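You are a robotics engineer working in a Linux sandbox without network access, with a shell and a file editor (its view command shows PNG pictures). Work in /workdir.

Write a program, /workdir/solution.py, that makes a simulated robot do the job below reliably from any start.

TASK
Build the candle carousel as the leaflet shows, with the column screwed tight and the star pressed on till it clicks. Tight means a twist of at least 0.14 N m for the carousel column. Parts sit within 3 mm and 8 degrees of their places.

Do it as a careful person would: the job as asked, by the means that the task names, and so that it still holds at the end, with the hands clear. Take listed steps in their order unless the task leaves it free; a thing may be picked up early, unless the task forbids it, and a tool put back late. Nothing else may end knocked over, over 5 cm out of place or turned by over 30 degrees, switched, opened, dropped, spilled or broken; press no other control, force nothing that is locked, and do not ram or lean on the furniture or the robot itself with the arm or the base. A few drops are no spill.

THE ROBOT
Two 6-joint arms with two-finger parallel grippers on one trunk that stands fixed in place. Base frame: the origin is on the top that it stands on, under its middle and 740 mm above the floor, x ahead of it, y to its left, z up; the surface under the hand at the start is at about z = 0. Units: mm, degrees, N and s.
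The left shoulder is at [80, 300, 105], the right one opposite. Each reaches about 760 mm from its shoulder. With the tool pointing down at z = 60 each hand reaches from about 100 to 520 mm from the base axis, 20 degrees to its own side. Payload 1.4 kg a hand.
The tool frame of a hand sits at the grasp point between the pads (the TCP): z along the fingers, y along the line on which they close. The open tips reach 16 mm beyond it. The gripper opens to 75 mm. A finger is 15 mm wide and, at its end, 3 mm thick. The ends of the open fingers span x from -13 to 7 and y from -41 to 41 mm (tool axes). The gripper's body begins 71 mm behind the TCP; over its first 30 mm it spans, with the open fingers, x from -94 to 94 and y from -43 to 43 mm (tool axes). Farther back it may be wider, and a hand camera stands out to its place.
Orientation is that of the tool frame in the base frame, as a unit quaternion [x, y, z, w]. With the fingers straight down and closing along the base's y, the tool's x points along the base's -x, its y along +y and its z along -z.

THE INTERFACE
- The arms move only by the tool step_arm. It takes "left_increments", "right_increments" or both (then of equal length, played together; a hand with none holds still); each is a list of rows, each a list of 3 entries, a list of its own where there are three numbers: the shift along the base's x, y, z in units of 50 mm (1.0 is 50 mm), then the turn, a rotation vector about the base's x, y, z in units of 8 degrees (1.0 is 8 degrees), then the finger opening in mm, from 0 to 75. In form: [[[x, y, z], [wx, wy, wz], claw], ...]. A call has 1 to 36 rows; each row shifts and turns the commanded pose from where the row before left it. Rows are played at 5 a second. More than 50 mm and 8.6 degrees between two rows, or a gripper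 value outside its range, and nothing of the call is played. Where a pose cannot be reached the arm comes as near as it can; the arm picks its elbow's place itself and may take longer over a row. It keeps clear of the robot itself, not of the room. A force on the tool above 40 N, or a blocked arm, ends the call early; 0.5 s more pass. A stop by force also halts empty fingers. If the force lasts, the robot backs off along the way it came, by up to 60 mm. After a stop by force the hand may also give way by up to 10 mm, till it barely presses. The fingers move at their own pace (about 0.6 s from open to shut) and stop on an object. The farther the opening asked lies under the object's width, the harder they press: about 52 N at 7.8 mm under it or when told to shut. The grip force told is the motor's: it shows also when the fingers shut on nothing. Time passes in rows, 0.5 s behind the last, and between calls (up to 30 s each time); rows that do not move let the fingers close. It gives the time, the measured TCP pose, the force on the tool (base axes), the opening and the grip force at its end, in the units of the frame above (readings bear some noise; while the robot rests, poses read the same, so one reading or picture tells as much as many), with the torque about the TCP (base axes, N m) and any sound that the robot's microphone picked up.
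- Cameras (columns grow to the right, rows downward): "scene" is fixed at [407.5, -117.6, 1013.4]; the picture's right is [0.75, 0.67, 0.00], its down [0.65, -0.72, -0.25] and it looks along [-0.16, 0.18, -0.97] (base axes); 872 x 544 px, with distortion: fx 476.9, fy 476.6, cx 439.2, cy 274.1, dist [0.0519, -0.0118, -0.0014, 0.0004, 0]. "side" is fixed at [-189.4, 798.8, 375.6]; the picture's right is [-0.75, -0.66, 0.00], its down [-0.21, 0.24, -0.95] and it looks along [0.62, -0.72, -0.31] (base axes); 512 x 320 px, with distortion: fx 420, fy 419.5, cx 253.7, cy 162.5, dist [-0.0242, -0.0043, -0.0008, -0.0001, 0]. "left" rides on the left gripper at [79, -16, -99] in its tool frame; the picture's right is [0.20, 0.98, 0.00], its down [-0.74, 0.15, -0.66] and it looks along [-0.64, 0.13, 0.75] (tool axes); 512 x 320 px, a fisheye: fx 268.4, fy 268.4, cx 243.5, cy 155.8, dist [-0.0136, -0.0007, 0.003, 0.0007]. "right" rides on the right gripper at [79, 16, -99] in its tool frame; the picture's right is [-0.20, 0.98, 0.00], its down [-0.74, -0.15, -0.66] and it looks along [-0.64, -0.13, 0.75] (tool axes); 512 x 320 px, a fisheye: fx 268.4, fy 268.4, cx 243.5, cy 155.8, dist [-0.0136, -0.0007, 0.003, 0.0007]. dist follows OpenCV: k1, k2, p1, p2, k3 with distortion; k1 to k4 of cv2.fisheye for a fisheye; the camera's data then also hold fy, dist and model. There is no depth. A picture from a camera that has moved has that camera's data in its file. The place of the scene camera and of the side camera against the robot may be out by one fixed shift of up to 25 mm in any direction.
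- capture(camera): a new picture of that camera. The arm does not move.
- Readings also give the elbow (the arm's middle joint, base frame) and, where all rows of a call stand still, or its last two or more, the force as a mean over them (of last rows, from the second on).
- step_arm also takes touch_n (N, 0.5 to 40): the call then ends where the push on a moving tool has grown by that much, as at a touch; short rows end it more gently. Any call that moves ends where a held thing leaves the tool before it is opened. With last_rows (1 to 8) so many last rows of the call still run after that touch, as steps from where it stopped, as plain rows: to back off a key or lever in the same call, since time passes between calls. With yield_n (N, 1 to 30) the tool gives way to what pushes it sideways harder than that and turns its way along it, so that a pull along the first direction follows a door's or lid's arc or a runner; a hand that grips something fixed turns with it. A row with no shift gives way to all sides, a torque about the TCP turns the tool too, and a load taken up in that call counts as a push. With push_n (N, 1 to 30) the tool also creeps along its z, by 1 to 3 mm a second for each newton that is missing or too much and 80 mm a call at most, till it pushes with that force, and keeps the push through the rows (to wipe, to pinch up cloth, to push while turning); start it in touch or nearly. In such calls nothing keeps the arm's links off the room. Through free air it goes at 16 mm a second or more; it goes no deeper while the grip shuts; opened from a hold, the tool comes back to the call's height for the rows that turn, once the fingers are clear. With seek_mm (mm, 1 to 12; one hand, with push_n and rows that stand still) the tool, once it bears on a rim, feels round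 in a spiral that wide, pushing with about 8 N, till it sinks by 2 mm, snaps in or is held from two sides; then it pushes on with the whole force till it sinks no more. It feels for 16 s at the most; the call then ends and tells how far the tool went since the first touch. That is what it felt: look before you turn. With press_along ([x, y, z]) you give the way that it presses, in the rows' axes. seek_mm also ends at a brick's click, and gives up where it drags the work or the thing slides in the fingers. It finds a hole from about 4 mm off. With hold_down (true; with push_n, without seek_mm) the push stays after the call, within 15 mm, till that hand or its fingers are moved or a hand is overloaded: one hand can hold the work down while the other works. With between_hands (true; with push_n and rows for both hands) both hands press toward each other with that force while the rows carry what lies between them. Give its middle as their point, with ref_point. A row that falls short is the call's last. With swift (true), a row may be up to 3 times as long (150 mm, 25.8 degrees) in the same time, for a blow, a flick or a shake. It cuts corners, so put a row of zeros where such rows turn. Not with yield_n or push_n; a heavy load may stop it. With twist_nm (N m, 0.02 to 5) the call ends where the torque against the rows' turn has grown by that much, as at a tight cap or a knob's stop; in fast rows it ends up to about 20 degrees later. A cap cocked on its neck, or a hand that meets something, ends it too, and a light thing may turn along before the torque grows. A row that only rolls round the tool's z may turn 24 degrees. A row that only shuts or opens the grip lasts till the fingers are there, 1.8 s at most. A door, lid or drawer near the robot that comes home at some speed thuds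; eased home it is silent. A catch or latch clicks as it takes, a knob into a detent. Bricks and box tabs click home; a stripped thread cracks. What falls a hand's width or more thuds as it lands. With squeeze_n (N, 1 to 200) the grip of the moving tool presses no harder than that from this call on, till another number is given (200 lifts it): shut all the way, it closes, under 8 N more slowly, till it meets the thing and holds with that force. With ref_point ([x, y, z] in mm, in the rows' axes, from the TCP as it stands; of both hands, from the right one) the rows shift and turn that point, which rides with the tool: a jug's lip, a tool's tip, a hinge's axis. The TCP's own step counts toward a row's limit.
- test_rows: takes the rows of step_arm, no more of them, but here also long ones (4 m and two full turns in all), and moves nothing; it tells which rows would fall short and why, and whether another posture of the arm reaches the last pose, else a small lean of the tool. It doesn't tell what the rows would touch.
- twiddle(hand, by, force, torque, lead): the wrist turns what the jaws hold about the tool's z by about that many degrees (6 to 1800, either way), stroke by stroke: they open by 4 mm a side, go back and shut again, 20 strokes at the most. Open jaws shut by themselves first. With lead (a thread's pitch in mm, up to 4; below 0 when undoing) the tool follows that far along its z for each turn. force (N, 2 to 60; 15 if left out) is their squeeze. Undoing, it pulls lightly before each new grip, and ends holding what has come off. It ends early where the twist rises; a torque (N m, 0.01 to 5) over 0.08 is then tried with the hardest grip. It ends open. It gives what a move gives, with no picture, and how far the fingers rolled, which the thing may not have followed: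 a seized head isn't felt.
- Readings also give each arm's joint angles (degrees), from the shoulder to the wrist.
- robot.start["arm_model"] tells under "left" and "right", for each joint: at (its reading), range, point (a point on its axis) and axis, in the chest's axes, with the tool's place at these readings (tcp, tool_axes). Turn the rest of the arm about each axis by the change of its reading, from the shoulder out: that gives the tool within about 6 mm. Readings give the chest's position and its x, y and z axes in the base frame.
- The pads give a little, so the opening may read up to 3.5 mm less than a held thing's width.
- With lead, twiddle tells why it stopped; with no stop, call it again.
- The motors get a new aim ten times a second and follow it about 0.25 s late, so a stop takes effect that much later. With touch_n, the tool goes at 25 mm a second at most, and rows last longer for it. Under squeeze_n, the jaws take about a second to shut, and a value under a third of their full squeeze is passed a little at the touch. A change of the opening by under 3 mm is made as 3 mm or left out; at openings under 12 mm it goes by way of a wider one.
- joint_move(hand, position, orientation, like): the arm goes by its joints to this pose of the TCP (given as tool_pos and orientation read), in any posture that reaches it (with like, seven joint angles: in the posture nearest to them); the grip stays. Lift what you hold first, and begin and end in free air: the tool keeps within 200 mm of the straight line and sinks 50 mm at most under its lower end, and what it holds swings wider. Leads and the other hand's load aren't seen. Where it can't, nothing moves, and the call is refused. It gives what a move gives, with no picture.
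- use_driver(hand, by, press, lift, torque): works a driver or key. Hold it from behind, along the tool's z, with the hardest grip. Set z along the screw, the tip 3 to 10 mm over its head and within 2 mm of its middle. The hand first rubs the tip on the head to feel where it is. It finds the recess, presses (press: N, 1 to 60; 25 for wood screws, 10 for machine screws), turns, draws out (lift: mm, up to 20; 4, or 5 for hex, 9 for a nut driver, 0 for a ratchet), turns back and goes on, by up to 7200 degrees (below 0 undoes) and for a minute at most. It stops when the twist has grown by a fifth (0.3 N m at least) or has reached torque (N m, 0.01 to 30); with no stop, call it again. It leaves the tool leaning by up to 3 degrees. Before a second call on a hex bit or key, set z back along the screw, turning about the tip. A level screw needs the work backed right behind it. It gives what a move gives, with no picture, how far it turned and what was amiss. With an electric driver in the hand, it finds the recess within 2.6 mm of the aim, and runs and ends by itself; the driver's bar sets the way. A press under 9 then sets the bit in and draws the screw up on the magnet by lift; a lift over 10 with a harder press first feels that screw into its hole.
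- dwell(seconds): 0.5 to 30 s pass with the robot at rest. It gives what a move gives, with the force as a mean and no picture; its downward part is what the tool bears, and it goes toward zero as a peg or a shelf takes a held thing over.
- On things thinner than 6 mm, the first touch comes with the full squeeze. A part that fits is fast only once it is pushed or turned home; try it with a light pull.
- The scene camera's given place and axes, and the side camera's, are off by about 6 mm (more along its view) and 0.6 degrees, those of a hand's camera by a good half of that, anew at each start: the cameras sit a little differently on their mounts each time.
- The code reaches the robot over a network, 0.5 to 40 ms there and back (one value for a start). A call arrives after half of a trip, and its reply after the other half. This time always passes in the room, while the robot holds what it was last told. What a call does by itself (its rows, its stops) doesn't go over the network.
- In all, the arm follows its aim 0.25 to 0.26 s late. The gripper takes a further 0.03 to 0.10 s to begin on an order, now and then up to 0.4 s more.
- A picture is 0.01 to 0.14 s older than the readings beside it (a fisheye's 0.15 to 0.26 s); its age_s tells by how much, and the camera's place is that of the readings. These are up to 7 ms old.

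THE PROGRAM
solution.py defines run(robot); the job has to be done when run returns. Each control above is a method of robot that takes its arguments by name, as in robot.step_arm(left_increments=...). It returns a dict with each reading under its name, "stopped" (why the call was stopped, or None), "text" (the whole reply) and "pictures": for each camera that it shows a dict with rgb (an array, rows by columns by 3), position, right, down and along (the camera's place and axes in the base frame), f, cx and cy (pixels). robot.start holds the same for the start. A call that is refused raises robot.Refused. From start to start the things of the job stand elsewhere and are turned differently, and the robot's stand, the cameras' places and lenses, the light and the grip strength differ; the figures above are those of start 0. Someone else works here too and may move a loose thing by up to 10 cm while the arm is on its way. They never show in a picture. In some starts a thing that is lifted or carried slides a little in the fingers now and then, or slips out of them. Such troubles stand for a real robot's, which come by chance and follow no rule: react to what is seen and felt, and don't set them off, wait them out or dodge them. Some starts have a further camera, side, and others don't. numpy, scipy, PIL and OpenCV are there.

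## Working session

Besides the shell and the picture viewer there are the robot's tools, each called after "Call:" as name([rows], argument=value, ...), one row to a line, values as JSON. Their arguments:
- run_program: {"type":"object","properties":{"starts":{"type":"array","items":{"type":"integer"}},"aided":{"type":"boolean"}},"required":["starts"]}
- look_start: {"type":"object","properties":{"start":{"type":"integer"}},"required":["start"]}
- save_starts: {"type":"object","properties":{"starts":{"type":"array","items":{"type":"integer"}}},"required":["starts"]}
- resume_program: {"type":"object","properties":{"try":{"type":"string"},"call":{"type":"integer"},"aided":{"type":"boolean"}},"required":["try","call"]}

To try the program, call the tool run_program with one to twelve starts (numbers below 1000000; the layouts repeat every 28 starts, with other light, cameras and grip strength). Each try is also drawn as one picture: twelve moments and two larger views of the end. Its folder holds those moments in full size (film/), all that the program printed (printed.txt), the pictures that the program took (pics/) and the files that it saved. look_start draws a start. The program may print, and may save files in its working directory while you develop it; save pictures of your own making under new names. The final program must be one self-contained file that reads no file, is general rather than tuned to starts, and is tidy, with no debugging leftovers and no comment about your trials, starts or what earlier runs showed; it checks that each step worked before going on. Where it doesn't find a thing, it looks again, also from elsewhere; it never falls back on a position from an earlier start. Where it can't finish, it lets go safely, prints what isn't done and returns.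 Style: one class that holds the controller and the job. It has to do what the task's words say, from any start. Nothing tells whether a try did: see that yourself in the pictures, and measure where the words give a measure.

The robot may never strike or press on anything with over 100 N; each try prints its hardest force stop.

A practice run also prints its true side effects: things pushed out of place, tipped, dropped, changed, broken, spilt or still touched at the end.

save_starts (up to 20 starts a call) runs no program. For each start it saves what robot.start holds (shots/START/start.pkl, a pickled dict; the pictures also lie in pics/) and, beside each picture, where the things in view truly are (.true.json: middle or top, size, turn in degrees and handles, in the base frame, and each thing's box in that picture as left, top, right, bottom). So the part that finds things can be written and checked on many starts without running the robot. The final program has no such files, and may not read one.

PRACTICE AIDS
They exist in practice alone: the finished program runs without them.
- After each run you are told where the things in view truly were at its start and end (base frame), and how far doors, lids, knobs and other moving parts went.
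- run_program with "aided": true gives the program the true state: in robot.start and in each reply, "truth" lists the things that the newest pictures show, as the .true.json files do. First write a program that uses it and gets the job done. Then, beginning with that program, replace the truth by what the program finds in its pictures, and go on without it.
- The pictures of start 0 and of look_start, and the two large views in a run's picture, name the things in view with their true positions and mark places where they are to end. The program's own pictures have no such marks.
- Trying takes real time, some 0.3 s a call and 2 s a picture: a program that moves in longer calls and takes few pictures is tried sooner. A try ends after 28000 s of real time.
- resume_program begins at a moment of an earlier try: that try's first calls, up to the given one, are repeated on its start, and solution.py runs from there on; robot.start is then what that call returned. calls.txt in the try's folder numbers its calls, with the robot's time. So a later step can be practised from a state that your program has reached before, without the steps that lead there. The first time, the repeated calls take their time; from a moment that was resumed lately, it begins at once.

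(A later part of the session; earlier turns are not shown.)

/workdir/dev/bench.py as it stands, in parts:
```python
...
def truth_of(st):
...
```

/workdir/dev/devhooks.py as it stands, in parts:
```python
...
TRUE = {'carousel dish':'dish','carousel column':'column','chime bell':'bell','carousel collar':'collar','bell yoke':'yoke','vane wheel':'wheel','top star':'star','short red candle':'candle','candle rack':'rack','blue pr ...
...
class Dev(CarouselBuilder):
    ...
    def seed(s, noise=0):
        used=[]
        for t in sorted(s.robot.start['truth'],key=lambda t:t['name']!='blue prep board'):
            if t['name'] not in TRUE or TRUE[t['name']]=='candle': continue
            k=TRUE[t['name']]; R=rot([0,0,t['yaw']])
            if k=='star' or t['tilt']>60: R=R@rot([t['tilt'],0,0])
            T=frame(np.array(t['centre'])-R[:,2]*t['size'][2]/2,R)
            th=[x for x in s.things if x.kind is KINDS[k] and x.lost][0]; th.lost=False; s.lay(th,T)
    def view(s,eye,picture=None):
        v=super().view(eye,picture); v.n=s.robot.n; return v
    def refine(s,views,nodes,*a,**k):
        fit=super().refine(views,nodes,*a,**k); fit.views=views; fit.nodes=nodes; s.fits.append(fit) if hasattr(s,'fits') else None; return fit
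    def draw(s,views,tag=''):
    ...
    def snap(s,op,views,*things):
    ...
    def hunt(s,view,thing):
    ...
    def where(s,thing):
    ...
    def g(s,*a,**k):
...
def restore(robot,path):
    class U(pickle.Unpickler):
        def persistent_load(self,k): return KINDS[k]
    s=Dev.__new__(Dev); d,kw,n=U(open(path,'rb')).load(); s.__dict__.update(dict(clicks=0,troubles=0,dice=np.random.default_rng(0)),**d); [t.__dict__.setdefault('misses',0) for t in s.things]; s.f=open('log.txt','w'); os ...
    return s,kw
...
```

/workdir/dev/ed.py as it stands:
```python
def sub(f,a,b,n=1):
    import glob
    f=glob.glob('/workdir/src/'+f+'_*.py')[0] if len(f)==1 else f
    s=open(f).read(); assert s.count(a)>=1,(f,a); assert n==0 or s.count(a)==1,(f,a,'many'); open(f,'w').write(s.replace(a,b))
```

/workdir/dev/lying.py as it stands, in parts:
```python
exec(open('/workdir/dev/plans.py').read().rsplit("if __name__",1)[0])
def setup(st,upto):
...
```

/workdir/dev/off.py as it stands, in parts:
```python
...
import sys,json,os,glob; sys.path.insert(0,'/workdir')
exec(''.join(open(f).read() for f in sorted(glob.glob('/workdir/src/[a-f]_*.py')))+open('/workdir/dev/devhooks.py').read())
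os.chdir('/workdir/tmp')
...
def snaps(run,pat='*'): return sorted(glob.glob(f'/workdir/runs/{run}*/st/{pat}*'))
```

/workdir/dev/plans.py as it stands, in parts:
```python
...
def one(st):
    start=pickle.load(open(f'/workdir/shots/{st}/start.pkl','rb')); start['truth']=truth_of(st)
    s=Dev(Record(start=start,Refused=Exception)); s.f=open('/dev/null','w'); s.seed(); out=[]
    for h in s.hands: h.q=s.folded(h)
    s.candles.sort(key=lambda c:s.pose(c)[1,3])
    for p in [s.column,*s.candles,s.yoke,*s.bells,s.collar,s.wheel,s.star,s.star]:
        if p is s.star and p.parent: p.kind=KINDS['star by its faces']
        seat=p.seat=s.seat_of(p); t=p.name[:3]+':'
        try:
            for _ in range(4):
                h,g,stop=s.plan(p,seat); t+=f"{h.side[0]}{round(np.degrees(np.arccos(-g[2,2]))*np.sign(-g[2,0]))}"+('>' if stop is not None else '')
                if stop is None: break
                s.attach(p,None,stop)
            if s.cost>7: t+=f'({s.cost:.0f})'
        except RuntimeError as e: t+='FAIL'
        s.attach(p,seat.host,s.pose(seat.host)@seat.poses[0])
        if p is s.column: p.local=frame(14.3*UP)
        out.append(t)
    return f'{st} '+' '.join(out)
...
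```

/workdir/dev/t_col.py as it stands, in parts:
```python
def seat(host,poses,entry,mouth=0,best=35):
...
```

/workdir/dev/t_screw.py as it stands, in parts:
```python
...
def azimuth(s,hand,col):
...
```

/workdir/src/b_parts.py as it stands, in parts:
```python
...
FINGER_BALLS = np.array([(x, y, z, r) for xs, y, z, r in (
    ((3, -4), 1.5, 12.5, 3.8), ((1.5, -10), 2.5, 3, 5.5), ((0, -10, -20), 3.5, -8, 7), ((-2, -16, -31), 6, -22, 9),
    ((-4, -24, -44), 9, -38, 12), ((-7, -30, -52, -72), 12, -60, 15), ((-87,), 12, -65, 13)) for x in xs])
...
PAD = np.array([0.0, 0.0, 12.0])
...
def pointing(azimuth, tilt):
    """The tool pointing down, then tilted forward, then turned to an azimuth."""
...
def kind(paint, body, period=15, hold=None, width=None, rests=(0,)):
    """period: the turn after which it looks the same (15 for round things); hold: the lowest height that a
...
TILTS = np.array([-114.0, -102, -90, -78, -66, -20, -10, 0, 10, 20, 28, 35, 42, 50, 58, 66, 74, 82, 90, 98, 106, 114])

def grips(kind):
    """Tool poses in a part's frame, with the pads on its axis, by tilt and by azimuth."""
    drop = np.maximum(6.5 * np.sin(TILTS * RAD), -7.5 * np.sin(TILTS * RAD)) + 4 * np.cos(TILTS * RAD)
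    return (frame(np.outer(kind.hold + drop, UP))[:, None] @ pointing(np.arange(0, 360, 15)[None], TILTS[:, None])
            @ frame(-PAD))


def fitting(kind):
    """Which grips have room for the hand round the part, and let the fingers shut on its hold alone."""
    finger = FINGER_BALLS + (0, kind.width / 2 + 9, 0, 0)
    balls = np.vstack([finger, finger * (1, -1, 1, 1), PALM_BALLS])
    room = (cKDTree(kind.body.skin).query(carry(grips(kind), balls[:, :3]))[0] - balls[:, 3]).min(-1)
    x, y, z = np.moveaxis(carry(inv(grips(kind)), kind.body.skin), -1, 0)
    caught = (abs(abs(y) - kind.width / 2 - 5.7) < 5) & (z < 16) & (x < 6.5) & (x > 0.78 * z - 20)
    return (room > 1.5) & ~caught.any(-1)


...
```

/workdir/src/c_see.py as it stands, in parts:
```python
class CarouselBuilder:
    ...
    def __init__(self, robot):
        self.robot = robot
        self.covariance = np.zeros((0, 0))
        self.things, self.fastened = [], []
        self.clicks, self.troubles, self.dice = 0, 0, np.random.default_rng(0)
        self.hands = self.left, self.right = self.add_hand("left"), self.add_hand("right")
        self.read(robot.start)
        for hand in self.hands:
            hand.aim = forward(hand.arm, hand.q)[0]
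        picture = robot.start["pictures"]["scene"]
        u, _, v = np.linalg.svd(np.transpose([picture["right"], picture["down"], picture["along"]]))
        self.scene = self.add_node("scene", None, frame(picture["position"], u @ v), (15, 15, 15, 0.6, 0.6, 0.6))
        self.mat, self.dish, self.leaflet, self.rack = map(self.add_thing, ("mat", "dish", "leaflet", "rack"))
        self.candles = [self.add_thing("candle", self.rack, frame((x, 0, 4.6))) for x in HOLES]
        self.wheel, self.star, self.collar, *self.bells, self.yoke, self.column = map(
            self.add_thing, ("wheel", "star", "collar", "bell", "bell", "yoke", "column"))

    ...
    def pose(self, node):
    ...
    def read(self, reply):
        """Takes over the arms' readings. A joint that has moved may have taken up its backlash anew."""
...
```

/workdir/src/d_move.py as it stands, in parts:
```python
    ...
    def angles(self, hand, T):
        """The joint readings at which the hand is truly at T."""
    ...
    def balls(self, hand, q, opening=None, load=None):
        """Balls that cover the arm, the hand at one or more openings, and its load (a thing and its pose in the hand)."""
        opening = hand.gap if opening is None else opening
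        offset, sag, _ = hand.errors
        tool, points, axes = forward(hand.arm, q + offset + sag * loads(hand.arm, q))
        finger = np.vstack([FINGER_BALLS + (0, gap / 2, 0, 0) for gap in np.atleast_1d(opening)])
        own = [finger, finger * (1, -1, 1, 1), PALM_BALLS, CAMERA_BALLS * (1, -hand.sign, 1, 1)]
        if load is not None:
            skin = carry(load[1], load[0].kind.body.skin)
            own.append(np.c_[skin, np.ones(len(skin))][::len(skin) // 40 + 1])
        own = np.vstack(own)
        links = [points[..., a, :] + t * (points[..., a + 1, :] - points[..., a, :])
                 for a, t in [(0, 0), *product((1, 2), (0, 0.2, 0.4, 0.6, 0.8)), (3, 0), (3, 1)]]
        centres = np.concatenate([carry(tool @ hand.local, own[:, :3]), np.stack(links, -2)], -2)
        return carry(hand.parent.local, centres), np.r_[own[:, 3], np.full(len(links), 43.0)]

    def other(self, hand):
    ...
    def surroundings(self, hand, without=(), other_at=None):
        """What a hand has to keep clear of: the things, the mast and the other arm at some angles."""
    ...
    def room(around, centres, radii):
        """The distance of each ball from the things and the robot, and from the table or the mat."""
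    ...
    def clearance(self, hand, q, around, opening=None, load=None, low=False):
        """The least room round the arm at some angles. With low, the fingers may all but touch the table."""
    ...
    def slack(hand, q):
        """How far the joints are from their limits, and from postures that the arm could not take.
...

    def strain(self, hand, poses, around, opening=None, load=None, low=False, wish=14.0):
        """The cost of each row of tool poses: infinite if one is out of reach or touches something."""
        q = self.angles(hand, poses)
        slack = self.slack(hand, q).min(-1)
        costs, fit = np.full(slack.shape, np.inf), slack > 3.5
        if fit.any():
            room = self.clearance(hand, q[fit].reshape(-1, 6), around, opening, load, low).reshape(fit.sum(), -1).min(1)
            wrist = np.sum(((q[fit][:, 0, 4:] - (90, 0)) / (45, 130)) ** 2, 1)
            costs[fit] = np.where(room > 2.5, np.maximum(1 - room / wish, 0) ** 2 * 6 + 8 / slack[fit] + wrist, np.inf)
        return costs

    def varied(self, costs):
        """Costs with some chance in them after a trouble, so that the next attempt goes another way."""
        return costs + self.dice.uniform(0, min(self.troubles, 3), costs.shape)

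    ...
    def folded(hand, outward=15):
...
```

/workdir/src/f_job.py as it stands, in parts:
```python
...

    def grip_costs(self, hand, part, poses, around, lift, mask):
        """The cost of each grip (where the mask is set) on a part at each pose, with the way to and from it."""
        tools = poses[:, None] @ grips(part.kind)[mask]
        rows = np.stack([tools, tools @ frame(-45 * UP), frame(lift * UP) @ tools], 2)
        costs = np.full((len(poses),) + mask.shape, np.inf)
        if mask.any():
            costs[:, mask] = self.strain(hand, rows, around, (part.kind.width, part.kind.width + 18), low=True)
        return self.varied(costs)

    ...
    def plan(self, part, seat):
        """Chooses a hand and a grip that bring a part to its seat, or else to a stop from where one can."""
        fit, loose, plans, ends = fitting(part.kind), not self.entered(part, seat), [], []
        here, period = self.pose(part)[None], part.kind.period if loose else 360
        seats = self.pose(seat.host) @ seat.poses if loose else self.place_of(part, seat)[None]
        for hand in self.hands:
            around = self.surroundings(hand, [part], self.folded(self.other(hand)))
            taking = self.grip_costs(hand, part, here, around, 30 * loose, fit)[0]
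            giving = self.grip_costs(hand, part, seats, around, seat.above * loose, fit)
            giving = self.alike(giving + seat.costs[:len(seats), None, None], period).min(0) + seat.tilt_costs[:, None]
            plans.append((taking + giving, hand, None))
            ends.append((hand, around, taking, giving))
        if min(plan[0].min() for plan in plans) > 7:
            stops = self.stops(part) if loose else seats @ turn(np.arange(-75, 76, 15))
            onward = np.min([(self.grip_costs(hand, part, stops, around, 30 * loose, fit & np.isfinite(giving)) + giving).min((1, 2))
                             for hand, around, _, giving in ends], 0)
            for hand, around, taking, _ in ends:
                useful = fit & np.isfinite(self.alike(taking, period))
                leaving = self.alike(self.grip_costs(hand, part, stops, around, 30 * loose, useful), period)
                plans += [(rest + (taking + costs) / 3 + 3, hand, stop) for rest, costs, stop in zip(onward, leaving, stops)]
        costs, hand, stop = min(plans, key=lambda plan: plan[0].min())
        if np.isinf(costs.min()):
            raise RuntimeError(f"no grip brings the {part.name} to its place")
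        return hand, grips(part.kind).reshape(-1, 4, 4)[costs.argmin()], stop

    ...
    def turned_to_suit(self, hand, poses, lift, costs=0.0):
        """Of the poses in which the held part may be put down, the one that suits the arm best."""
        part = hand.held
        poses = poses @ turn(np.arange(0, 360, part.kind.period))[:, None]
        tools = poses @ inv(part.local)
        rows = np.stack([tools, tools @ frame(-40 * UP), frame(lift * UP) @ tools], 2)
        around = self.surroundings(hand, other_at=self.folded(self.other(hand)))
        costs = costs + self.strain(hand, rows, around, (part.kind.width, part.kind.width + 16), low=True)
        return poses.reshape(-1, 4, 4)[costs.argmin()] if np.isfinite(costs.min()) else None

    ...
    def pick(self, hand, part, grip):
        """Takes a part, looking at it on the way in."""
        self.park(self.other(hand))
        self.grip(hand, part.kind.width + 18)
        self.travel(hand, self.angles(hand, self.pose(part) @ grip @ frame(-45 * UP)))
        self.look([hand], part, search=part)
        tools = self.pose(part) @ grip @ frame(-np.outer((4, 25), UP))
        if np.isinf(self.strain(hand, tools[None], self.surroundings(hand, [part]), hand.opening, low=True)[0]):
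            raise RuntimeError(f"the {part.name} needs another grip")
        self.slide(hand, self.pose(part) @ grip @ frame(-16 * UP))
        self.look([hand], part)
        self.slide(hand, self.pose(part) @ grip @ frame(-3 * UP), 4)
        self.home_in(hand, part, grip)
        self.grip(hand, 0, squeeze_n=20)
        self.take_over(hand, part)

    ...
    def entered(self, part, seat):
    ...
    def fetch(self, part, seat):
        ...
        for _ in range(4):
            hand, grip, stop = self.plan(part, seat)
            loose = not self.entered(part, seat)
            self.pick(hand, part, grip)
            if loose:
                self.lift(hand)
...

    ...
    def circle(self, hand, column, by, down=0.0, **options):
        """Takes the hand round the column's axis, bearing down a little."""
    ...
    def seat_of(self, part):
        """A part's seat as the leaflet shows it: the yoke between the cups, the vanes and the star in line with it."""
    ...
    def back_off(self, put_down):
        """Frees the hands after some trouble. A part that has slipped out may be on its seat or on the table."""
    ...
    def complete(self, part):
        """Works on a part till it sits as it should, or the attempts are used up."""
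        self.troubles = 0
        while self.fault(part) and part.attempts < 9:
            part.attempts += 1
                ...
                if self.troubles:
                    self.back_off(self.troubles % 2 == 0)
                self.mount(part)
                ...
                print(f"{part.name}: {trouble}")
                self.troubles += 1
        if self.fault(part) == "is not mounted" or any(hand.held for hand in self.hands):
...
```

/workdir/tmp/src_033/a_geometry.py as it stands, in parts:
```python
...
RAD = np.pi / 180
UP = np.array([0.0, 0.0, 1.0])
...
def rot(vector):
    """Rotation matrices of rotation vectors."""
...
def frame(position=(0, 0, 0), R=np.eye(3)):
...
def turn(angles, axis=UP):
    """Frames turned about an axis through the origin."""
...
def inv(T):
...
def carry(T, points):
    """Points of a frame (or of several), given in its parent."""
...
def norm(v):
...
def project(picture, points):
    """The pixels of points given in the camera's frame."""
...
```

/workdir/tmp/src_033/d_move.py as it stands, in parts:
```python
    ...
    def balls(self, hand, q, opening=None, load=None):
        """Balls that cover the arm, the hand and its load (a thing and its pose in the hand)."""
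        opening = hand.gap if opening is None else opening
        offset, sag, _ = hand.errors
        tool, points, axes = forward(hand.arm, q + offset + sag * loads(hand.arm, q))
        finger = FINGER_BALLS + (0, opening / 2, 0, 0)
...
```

```bash
cd /workdir && python - <<'E'
exec(open('dev/ed.py').read())
sub('f',"(part.kind.width, part.kind.width + 18)","np.add(part.kind.width, (6, 18))")
sub('f',"(part.kind.width, part.kind.width + 16), low=True)","np.add(part.kind.width, (6, 16)), low=True, spare=2)")
sub('d',"low=False, wish=14.0):","low=False, wish=14.0, spare=4.0):")
sub('d',"slack > 3.5","slack > spare")
sub('d',"room > 2.5, np.maximum","room > spare * 0.6, np.maximum")
sub('d',"self.dice.uniform(0, min(self.troubles, 3), costs.shape)","self.dice.uniform(0, min(len(self.troubles), 3), costs.shape)")
sub('c',"self.clicks, self.troubles, self.dice = 0, 0, np.random.default_rng(0)","self.clicks, self.worker, self.troubles, self.dice = 0, None, [], np.random.default_rng(0)")
sub('f',"""period).min(0) + seat.tilt_costs[:, None]
""","""period).min(0)
            giving += seat.tilt_costs[:, None] + 1.5 * self.troubles.count(hand)
""")
sub('f',"""            loose = not self.entered(part, seat)
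            self.pick""","""            self.worker, loose = hand, not self.entered(part, seat)
            self.pick""")
sub('f',"        self.troubles = 0\n","        self.worker, self.troubles = None, []\n")
sub('f',"self.back_off(self.troubles % 2 == 0)","self.back_off(len(self.troubles) % 2 == 0)")
sub('f',"self.troubles += 1","self.troubles.append(self.worker)")
sub('f',"self.surroundings(hand, [part]), hand.opening, low=True)[0])","self.surroundings(hand, [part]), hand.opening, low=True, spare=2)[0])")
sub('dev/devhooks.py',"s.__dict__.update(dict(clicks=0,troubles=0,dice=np.random.default_rng(0)),**d);","s.__dict__.update(dict(clicks=0,worker=None,dice=np.random.default_rng(0)),**d); s.troubles=s.troubles if isinstance(s.troubles,list) else [];")
E
awk '/CHECKPOINT yoke_0/{f=1} f' runs/033_start3/log.txt | cut -c1-180 | head -12
cat > tmp/q8.py <<'E'
exec(open('/workdir/dev/off.py').read())
p=[x for x in snaps('033_start3','*hunt_yoke*')][-1]
s,v,t=snap(p); s.hunt(v[0],s.yoke); part=s.yoke; seat=s.seat_of(part)
for t in s.things: print(t.name,s.where(t))
s.draw(v); print(v[0].n)
for h in s.hands:
    around=s.surroundings(h,[part],s.folded(s.other(h))); fit=fitting(part.kind)
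    G=s.pose(part)@grips(part.kind)
    for i,j in zip(*np.nonzero(fit)):
        T=G[i,j]; q=s.angles(h,np.array([T,T@frame(-45*UP),frame(30*UP)@T]))
        sl=s.slack(h,q); 
        if sl.min()>-3:
            cl=s.clearance(h,q,around,40,low=True)
            if cl.min()>-8: print(h.side,TILTS[i],15*j,q[0].round(),sl.round(1),cl.round(1))
E
python tmp/q8.py
```

```text
 388    78  CHECKPOINT yoke_0 call 388
 388    78  > mount yoke
 388    78   > find yoke
 392    78    look mat:0.72/273 sur 2
 392    80    hunt yoke right False [0.39 0.42 0.42 0.24 0.25] [ 134. -241.   14.] yaw 94 tilt 3 TRUE ([128.0, -243.0, 18.0], 94.0, 29)
 395    80    look mat:0.87/241 yoke:0.25/201 sur 8
 395    83    hunt yoke left True [0.48 0.54 0.44 0.59 0.5 ] [ 127. -252.   12.] yaw 94 tilt 28 TRUE ([128.0, -243.0, 18.0], 94.0, 29)
 395    85   !! RuntimeError('no grip brings the yoke to its place') 
 395    85  > back_off
 395    85  > mount yoke
 395    85   > find yoke
 398    85    look mat:0.76/282 sur 1
 450     3  hunt yoke left True [0.48 0.47 0.52 0.51 0.39] [ 128. -247.   15.] yaw 94 tilt 28 TRUE ([128.0, -243.0, 18.0], 94.0, 29)
mat [ 291. -101.    7.] yaw 90 tilt 0 TRUE ([290.0, -100.0, 4.0], -90.0, 0)
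dish [ 274. -157.   21.] yaw 61 tilt 0 TRUE ([273.0, -157.0, 21.0], -119.0, 0)
leaflet [528. 117. 132.] yaw -91 tilt 0
rack [224. 152.  18.] yaw 90 tilt 0 TRUE ([221.0, 152.0, 18.0], -89.0, 0)
candle [ 290. -216.   54.] yaw 107 tilt 1 TRUE ([289.0, -216.0, 54.0], -72.0, 0)
candle 2 [ 334. -141.   54.] yaw 75 tilt 1 TRUE ([332.0, -139.0, 54.0], -106.0, 0)
candle 3 [ 214. -173.   55.] yaw 31 tilt 0 TRUE ([213.0, -173.0, 54.0], -149.0, 0)
candle 4 [258. -97.  54.] yaw 15 tilt 0 TRUE ([256.0, -97.0, 54.0], -162.0, 0)
wheel [ 397. -380.   20.] yaw 4 tilt 0 TRUE ([398.0, -380.0, 20.0], -42.0, 0)
star [390. 252.  15.] yaw -42 tilt 100 TRUE ([387.0, 252.0, 15.0], -39.0, 100)
collar [409. 198.  19.] yaw 1 tilt 0 TRUE ([406.0, 199.0, 19.0], -80.0, 0)
bell [ 180. -336.   21.] yaw -1 tilt 1 TRUE ([180.0, -336.0, 20.0], -88.0, 0)
bell 2 [ 144. -480.   20.] yaw 0 tilt 2 TRUE ([145.0, -479.0, 20.0], 69.0, 0)
yoke [ 128. -247.   15.] yaw 94 tilt 28 TRUE ([128.0, -243.0, 18.0], 94.0, 29)
column [ 274. -157.  111.] yaw 61 tilt 0 TRUE ([273.0, -157.0, 111.0], -99.0, 0)
450
left 58.0 150 [ 82.  31. 103.  -5.  79. -38.] [51.  43.8 53.9] [-4.   2.5 -3.8]
left 66.0 120 [ 75.  41.  77.  32.  52. -67.] [49.8 47.6 49.8] [-5.2  9.1 -2.2]
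```

```bash
cd /workdir && sed -n 1,30p dev/bench.py | cut -c1-220; cat > tmp/q9.py <<'E'
exec(open('/workdir/dev/bench.py').read().split("def scene_case")[0])
for st in range(28):
    tr=truth_of(st); mat=[t for t in tr if t['name']=='blue prep board'][0]
    print(st,mat['centre'][:2],[(TRUE[t['name']],[round(c) for c in t['centre']],round(t['yaw']),t['tilt']) for t in tr if t['name'] in TRUE and (t['tilt']>2 and TRUE[t['name']]!='star' or min(norm(np.array(t['centre'][:2])-(60,y)) for y in (300,-300))<150 and TRUE[t['name']]!='candle')])
E
python tmp/q9.py
```

```text
exec(open('/workdir/dev/off.py').read())
import re
def truth_of(st):
    b=open('/workdir/all_truth.txt').read().split('-- ')[1:][st%28]; T=[]
    for l in b.strip().split('\n')[1:]:
        m=re.match(r'\s*(.*?) (\[.*?\]) (\[.*?\]) (\S+) (\S+)',l); T.append(dict(name=m[1],centre=eval(m[2]),size=eval(m[3]),yaw=float(m[4]),tilt=float(m[5])))
    return T
def scene_case(tag):
    st=int(tag.split('start')[1])
    if os.path.exists(f'/workdir/runs/{tag}/data.pkl'):
        d=pickle.load(open(f'/workdir/runs/{tag}/data.pkl','rb')); s=Dev(Record(start=d['start'],Refused=Exception))
        pics=[v['picture'] for v in d['views'][:2]]
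        free=[np.minimum(*[s.shadow(pics[0],h,q) for h,q in zip(s.hands,v['q'])]) for v in d['views'][:2]]
        w=cv2.GaussianBlur((free[1]>free[0]).astype(np.float32),(0,0),2)[...,None]
        v=s.view(s.scene,dict(pics[0],rgb=(pics[0]['rgb']*(1-w)+pics[1]['rgb']*w).astype(np.uint8))); v.open=np.max(free,0)>0
    else: s,(v,),_=snap(snaps(tag,'*hunt_mat')[0])
    s.robot.truth=truth_of(st); s.f=open(f'/workdir/tmp/b_{st}.txt','w'); v.n=st
    return s,v
def errors(s,th,e0=0):
    T=s.pose(th); c=carry(T,th.kind.body.middle); k=th.name.split()[0]
    tr=min([t for t in s.robot.truth if TRUE.get(t['name'])==k],key=lambda t:norm(c[:2]-e0-t['centre'][:2]))
    ey=wrap(np.degrees(np.arctan2(T[1,0],T[0,0]))-tr['yaw'],th.kind.period if T[2,2]>.7 else 360) if th.kind.period>15 else 0
    return c[:2]-e0-tr['centre'][:2],ey,np.degrees(np.arccos(T[2,2]))-tr['tilt']
CASES=sorted({os.path.basename(os.path.dirname(f)) for f in glob.glob('/workdir/runs/*/data.pkl')}|{f.split('/')[3] for f in snaps('0','*hunt_mat')})
def one(tag):
    t0=time.time(); s,v=scene_case(tag); out=[]; e0=0
    for th in s.things:
        if th.parent: continue
        ok=s.hunt(v,th); k=th.name
        if not ok:
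0 [340.0, 100.0] [('wheel', [496, -212, 19], 115, 8.0)]
1 [340.0, 0.0] [('bell', [179, -383, 17], -129, 17.0)]
2 [340.0, 100.0] [('yoke', [184, -68, 22], -179, 8.0)]
3 [290.0, -100.0] [('yoke', [128, -243, 18], 94, 30.0), ('bell', [180, -336, 20], -88, 0.0)]
4 [330.0, 1.0] []
5 [340.0, 100.0] []
6 [282.0, 8.0] [('bell', [177, -375, 20], -35, 0.0)]
7 [290.0, -50.0] [('bell', [130, -167, 17], 147, 18.0)]
8 [290.0, -50.0] [('bell', [172, -463, 17], -160, 16.0)]
9 [290.0, 150.0] [('yoke', [134, -11, 22], -154, 8.0), ('bell', [157, -238, 20], 51, 0.0)]
10 [323.0, -18.0] [('bell', [202, -342, 20], -168, 0.0)]
11 [328.0, 94.0] [('yoke', [254, -338, 11], 3, 90.0)]
12 [327.0, 92.0] [('bell', [180, -221, 19], 84, 25.0)]
13 [340.0, 100.0] [('yoke', [181, -117, 20], -75, 18.0)]
14 [325.0, 18.0] []
15 [336.0, 108.0] []
16 [340.0, 100.0] []
17 [340.0, 0.0] []
18 [340.0, 0.0] [('bell', [203, -411, 17], 167, 17.0)]
19 [322.0, 177.0] [('bell', [197, -234, 18], 70, 20.0)]
20 [316.0, 113.0] []
21 [340.0, 0.0] [('yoke', [191, -237, 23], -87, 0.0), ('bell', [290, -408, 18], 18, 21.0)]
22 [340.0, 100.0] []
23 [333.0, 0.0] []
24 [340.0, 100.0] []
25 [290.0, 150.0] [('bell', [147, -226, 20], 93, 0.0)]
26 [325.0, 80.0] []
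27 [326.0, 10.0] []
```

```bash
cd /workdir && python - <<'E'
exec(open('dev/ed.py').read())
sub('b','''def grips(kind):
    """Tool poses in a part's frame, with the pads on its axis, by tilt and by azimuth."""
    drop = np.maximum(6.5 * np.sin(TILTS * RAD), -7.5 * np.sin(TILTS * RAD)) + 4 * np.cos(TILTS * RAD)
    return (frame(np.outer(kind.hold + drop, UP))[:, None] @ pointing(np.arange(0, 360, 15)[None], TILTS[:, None])
            @ frame(-PAD))


def fitting(kind):''','''def grips(kind, askew=0):
    """Tool poses in a part's frame, with the pads on its axis, by tilt and by azimuth.

    Pads that close askew to the axis swing the part into line with them.
    """
    drop = np.maximum(6.5 * np.sin(TILTS * RAD), -7.5 * np.sin(TILTS * RAD)) + 4 * np.cos(TILTS * RAD)
    return (frame(np.outer(kind.hold + drop, UP))[:, None] @ turn(np.arange(0, 360, 15)) @ turn(askew, (1, 0, 0))
            @ pointing(0, TILTS[:, None]) @ frame(-PAD))


def fitting(kind, askew=0):''')
sub('b',"query(carry(grips(kind), balls[:, :3]))","query(carry(grips(kind, askew), balls[:, :3]))")
sub('f',"def grip_costs(self, hand, part, poses, around, lift, mask):","def grip_costs(self, hand, part, poses, around, lift, mask, askew=0):")
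sub('f',"tools = poses[:, None] @ grips(part.kind)[mask]","tools = poses[:, None] @ grips(part.kind, askew)[mask]")
sub('f',"""        for hand in self.hands:
            around = self.surroundings(hand, [part], self.folded(self.other(hand)))
            taking = self.grip_costs(hand, part, here, around, 30 * loose, fit)[0]
""","""        skews, best_skews = np.array([0] if part.parent else [0, -14, 14, -28, 28]), {}
        for hand in self.hands:
            around = self.surroundings(hand, [part], self.folded(self.other(hand)))
            taking = [self.grip_costs(hand, part, here, around, 30 * loose, fit & fitting(part.kind, askew), askew)[0]
                      + abs(askew) / 2 for askew in skews]
            taking, best_skews[hand.side] = np.min(taking, 0), skews[np.argmin(taking, 0)]
""")
sub('f',"""        return hand, grips(part.kind).reshape(-1, 4, 4)[costs.argmin()], stop""","""        best = np.unravel_index(costs.argmin(), costs.shape)
        return hand, grips(part.kind, best_skews[hand.side][best])[best], stop""")
sub('dev/devhooks.py',"""            if k=='star' or t['tilt']>60: R=R@rot([t['tilt'],0,0])
""","""            if k=='star' or t['tilt']>60: R=R@rot([t['tilt'],0,0])
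            elif t['tilt']>2:
                M=s.pose(s.mat); c=carry(inv(M),t['centre']); i=np.argmax(abs(c[:2])-(400,150)); out=M[:3,i]*np.sign(c[i])
                if k=='yoke' and t['tilt']<10: out=R[:,0]*np.sign(R[:,0]@out)
                R=rot(np.cross(UP,out)*t['tilt'])@R
""")
sub('dev/plans.py',"""+('>' if stop is not None else '')""","""+(f"~{np.degrees(np.arcsin(g[2,1])):.0f}" if abs(g[2,1])>.01 else '')+('>' if stop is not None else '')""")
E
timeout 560 python dev/plans.py
```

```text
0 col:r50 can:r42 can:l10 can:l10 can:l28 yok:l35 bel:l35 bel:r28 col:l28 whe:r42 sta:FAIL sta:r58
1 col:l50 can:r42 can:l10 can:r42 can:l28 yok:l35 bel:r-10>l35 bel:r28 col:l35 whe:r35 sta:FAIL sta:r50
2 col:r50 can:r42 can:l10 can:l10 can:l28 yok:l35 bel:r28 bel:l28 col:l35 whe:r42 sta:FAIL sta:r50
3 col:l58 can:r42 can:l20 can:r35 can:l28 yok:FAIL bel:r20 bel:r20 col:r42 whe:r28 sta:FAIL sta:r50
4 col:l50 can:r42 can:r35 can:l10 can:l28 yok:l35 bel:l28 bel:r28 col:l35 whe:r35 sta:FAIL sta:l50
5 col:r50 can:r50 can:l10 can:l28 can:l28 yok:l35 bel:r28 bel:l42 col:l35 whe:l35 sta:FAIL sta:r50
6 col:l50 can:r42 can:r35 can:l10 can:l28 yok:l35 bel:r28 bel:r20 col:r42 whe:r28 sta:FAIL sta:l58
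7 col:l50 can:r42 can:r28 can:l10 can:r42 yok:l35 bel:r20 bel:l42 col:l28 whe:r28 sta:FAIL sta:r58
8 col:l50 can:r42 can:l10 can:r35 can:r42 yok:l35 bel:r28 bel:l35 col:r50 whe:r28 sta:FAIL sta:r50
9 col:r50 can:r58 can:l10 can:l10 can:l35 yok:l35 bel:l42 bel:l28 col:l35 whe:l35 sta:FAIL sta:r50
10 col:l50 can:r42 can:r35 can:l10 can:r50 yok:l35 bel:r20 bel:l50 col:r42 whe:r35 sta:FAIL sta:r50
11 col:r50 can:r42 can:l10 can:l20 can:l28 yok:r90>l58 bel:l35 bel:r28 col:l28 whe:r35 sta:FAIL sta:r50
12 col:r50 can:r42 can:l10 can:l10 can:l28 yok:l28 bel:l42 bel:l42 col:l28 whe:l35 sta:FAIL sta:r50
13 col:r50 can:r42 can:l10 can:l10 can:l28 yok:l35 bel:r35 bel:l28 col:l28 whe:r42 sta:FAIL sta:r50
14 col:l50 can:r42 can:r35 can:l10 can:l28 yok:l35 bel:l28 bel:l35 col:l35 whe:r35 sta:FAIL sta:r50
15 col:r50 can:r50 can:l10 can:l10 can:l28 yok:l35 bel:l28 bel:l42 col:l28 whe:r42 sta:FAIL sta:r50
16 col:r50 can:r42 can:l10 can:l28 can:l28 yok:l35 bel:l28 bel:l42 col:l35 whe:l42 sta:FAIL sta:r50
17 col:l50 can:r42 can:r35 can:l10 can:l28 yok:r28 bel:r20 bel:r28 col:l35 whe:r35 sta:FAIL sta:l50
18 col:l50 can:r42 can:l10 can:r42 can:l28 yok:l35 bel:r28 bel:r35 col:l35 whe:r35 sta:FAIL sta:r50
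19 col:r50 can:l10 can:l10 can:l10 can:l28 yok:l28 bel:l50 bel:l28 col:l35 whe:l35 sta:FAIL sta:r58
20 col:r50 can:r50 can:l10 can:l10 can:l28 yok:l28 bel:l35 bel:r35 col:l28 whe:l42 sta:FAIL sta:r50
21 col:l50 can:r42 can:r35 can:l10 can:l28 yok:l35 bel:l35 bel:r28 col:l35 whe:r35 sta:FAIL sta:r50
22 col:r50 can:r42 can:l10 can:l10 can:l28 yok:l35 bel:l42 bel:l50 col:l35 whe:l35 sta:FAIL sta:r50
23 col:l50 can:r42 can:r35 can:l10 can:l28 yok:l35 bel:l50 bel:r20 col:l35 whe:r35 sta:FAIL sta:r50
24 col:r50 can:r42 can:l10 can:l28 can:l28 yok:l35 bel:l35 bel:l28 col:l28 whe:l50 sta:FAIL sta:r50
25 col:r50 can:r58 can:l10 can:l10 can:l35 yok:l28 bel:l42 bel:l35 col:l35 whe:l35 sta:FAIL sta:r50
26 col:r50 can:r42 can:r50 can:l10 can:l28 yok:r35 bel:l42 bel:l28 col:l28 whe:r42 sta:FAIL sta:r58
27 col:l50 can:r42 can:r35 can:l10 can:l28 yok:l35 bel:r28 bel:r28 col:l28 whe:r35 sta:FAIL sta:r50
```

```bash
cd /workdir && python - <<'E'
exec(open('dev/ed.py').read())
sub('d','''        """Balls that cover the arm, the hand at one or more openings, and its load (a thing and its pose in the hand)."""''','''        """Balls that cover the arm, the hand and its load (a thing and its pose in the hand).

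        The fingers' heels are covered also where they are once the fingers have shut on a part.
        """''')
sub('d',"np.vstack([FINGER_BALLS + (0, gap / 2, 0, 0) for gap in np.atleast_1d(opening)])","np.vstack([FINGER_BALLS, FINGER_BALLS[-8:] - (0, 9, 0, 0)]) + (0, opening / 2, 0, 0)")
sub('f',"np.add(part.kind.width, (6, 18))","part.kind.width + 18")
sub('f',"np.add(part.kind.width, (6, 16))","part.kind.width + 16")
E
cat > tmp/q8.py <<'E'
exec(open('/workdir/dev/off.py').read())
p=[x for x in snaps('033_start3','*hunt_yoke*')][-1]
s,v,t=snap(p); s.hunt(v[0],s.yoke); part=s.yoke; seat=s.seat_of(part)
for h in s.hands:
  around=s.surroundings(h,[part],s.folded(s.other(h)))
  for sk in (0,-14,14,-28,28):
    fit=fitting(part.kind,sk)&fitting(part.kind); print(h.side,sk,fit.sum())
    G=s.pose(part)@grips(part.kind,sk)
    for i,j in zip(*np.nonzero(fit)):
        T=G[i,j]; q=s.angles(h,np.array([T,T@frame(-45*UP),frame(30*UP)@T]))
        sl=s.slack(h,q); 
        if sl.min()>-4:
            cl=s.clearance(h,q,around,40,low=True)
            if cl.min()>-12:
                c,r=s.balls(h,q[cl.argmin()],40); th,g=s.room(around,c,r); th[-13:-10]=99; g[-13:]=99; g=g*np.where(r<10,4,1)
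                k=th.argmin() if th.min()<g.min() else g.argmin()
                print(' ',TILTS[i],15*j,q[0].round(),sl.round(1),cl.round(1),'th' if th.min()<g.min() else 'gr',round(min(th.min(),g.min())),c[k].round(),r[k])
E
python tmp/q8.py; python dev/plans.py 0 9 25 3
```

```text
 450     5  hunt yoke left True [0.48 0.47 0.52 0.51 0.39] [ 128. -247.   15.] yaw 94 tilt 28 TRUE ([128.0, -243.0, 18.0], 94.0, 29)
left 0 308
  58.0 135 [ 79.  34.  91.  14.  68. -51.] [62.9 58.2 65.9] [-9.5 20.6 -1.1] th -10 [ 115. -248.  121.] 15.0
  58.0 150 [ 82.  31. 103.  -5.  79. -38.] [51.  43.8 53.9] [-4.   2.5 -3.8] th -4 [ 93.  14. 252.] 43.0
  66.0 120 [ 75.  41.  77.  32.  52. -67.] [49.8 47.6 49.8] [-5.2  9.1 -2.2] th -5 [ 125. -251.  122.] 15.0
  74.0 120 [ 72.  42.  80.  26.  43. -67.] [41. 39. 41.] [-11.5  -9.9  -7. ] th -11 [ 237. -159.   17.] 14.0
left -14 170
  58.0 135 [ 77.  40.  78.  28.  62. -43.] [59.7 55.1 54. ] [-9.3 24.6 -0.8] th -9 [ 122. -263.  132.] 13.0
  58.0 150 [ 79.  33.  95.   6.  70. -29.] [59.2 53.2 62.5] [ 0.5 21.7 -0.5] th 0 [  76. -226.  152.] 13.0
  58.0 165 [ 82.  30. 106. -12.  82. -18.] [48.1 39.9 50.7] [-7.7  1.6 -2.1] gr -8 [ 136. -106.   11.] 14.0
  66.0 120 [ 74.  50.  60.  48.  49. -59.] [39.8 32.2 33.5] [-5.9 10.9 -1.2] th -6 [ 129. -265.  132.] 13.0
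left 14 170
left -28 146
  50.0 165 [ 79.  35.  91.   9.  74. -10.] [62.8 56.8 66.4] [-10.8  20.   -5. ] th -11 [  96. -240.  117.] 15.0
  50.0 180 [ 82.  31. 103.  -7.  86.   1.] [51.2 43.3 54.1] [-6.5  2.  -4.3] th -7 [  94. -235.  116.] 15.0
  58.0 135 [ 75.  48.  63.  42.  55. -37.] [45.  39.  38.7] [-10.   20.2  -0.5] th -10 [ 108. -252.  132.] 13.0
  58.0 150 [ 76.  37.  86.  15.  62. -22.] [59.6 57.8 59.6] [-1.8  8.9  2.9] th -2 [ 110. -236.  117.] 15.0
  58.0 165 [ 78.  32. 102.  -6.  72.  -9.] [52.3 44.9 55.2] [-3.4 19.4  2.9] gr -3 [ 133. -106.   15.] 14.0
left 28 146
right 0 308
  -20.0 285 [ 46. -34. 151.  62. 101.  32.] [ 2.8 12.3  9.1] [-10.1  -7.9  -4.8] th 7 [ 189. -179.   93.] 13.0
right -14 170
right 14 170
right -28 146
right 28 146
  -20.0 15 [ 78.  -2. 145.  65. 102. -23.] [ 9.3 12.  13.4] [-7.7  1.2 -7. ] gr -3 [ 148. -238.   11.] 3.8
  -10.0 0 [ 63. -19. 148.  63.  95. -26.] [ 5.7 13.8 11.2] [ -9.5  -3.9 -11.1] th 38 [ 157. -178.  101.] 15.0
0 col:r50 can:r42 can:l10 can:l10 can:l28 yok:l35 bel:l35 bel:r28 col:l42 whe:r42 sta:l-78>r82 sta:r58
9 col:r50 can:r58 can:l10 can:l10 can:l35 yok:l35 bel:l42 bel:l28 col:l42 whe:l35 sta:l82 sta:r50
25 col:r50 can:r58 can:l10 can:l10 can:l35 yok:l35 bel:l42 bel:l35 col:l42 whe:l42 sta:l-90>l82 sta:r50
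3 col:l58 can:r42 can:l20 can:r35 can:l28 yok:FAIL bel:r20 bel:r20 col:r42 whe:r35 sta:l82 sta:r50
```

```bash
cd /workdir && cat > tmp/q5.py <<'E'
exec(open('/workdir/dev/off.py').read())
ims=[]
s,vs,t=snap([x for x in snaps('033_start3','*hunt_yoke*')][-1]); h=s.right
v=vs[0]; cam=s.pose(v.eye); z=3
im=cv2.resize(np.uint8(255*(v.picture['rgb'][:,:,::-1]/255)**0.7),None,fx=z,fy=z,interpolation=cv2.INTER_CUBIC)
c,r=s.balls(h,h.q); L=carry(inv(cam),c)
for p,rr,l in zip(project(v.picture,L),r,L):
    if rr>40: cv2.circle(im,tuple(((p+.5)*z).round().astype(int).tolist()),int(np.arcsin(rr/norm(l))*268*z),(0,255,0),1)
print(v.eye.name,cam[:3,3],h.q)
cv2.imwrite('a.png',im[::-1,::-1])
E
python tmp/q5.py
```

```text
left [151.55 -55.04 140.38] [-15.38 -41.9   99.95  70.05  90.3   -0.33]
```

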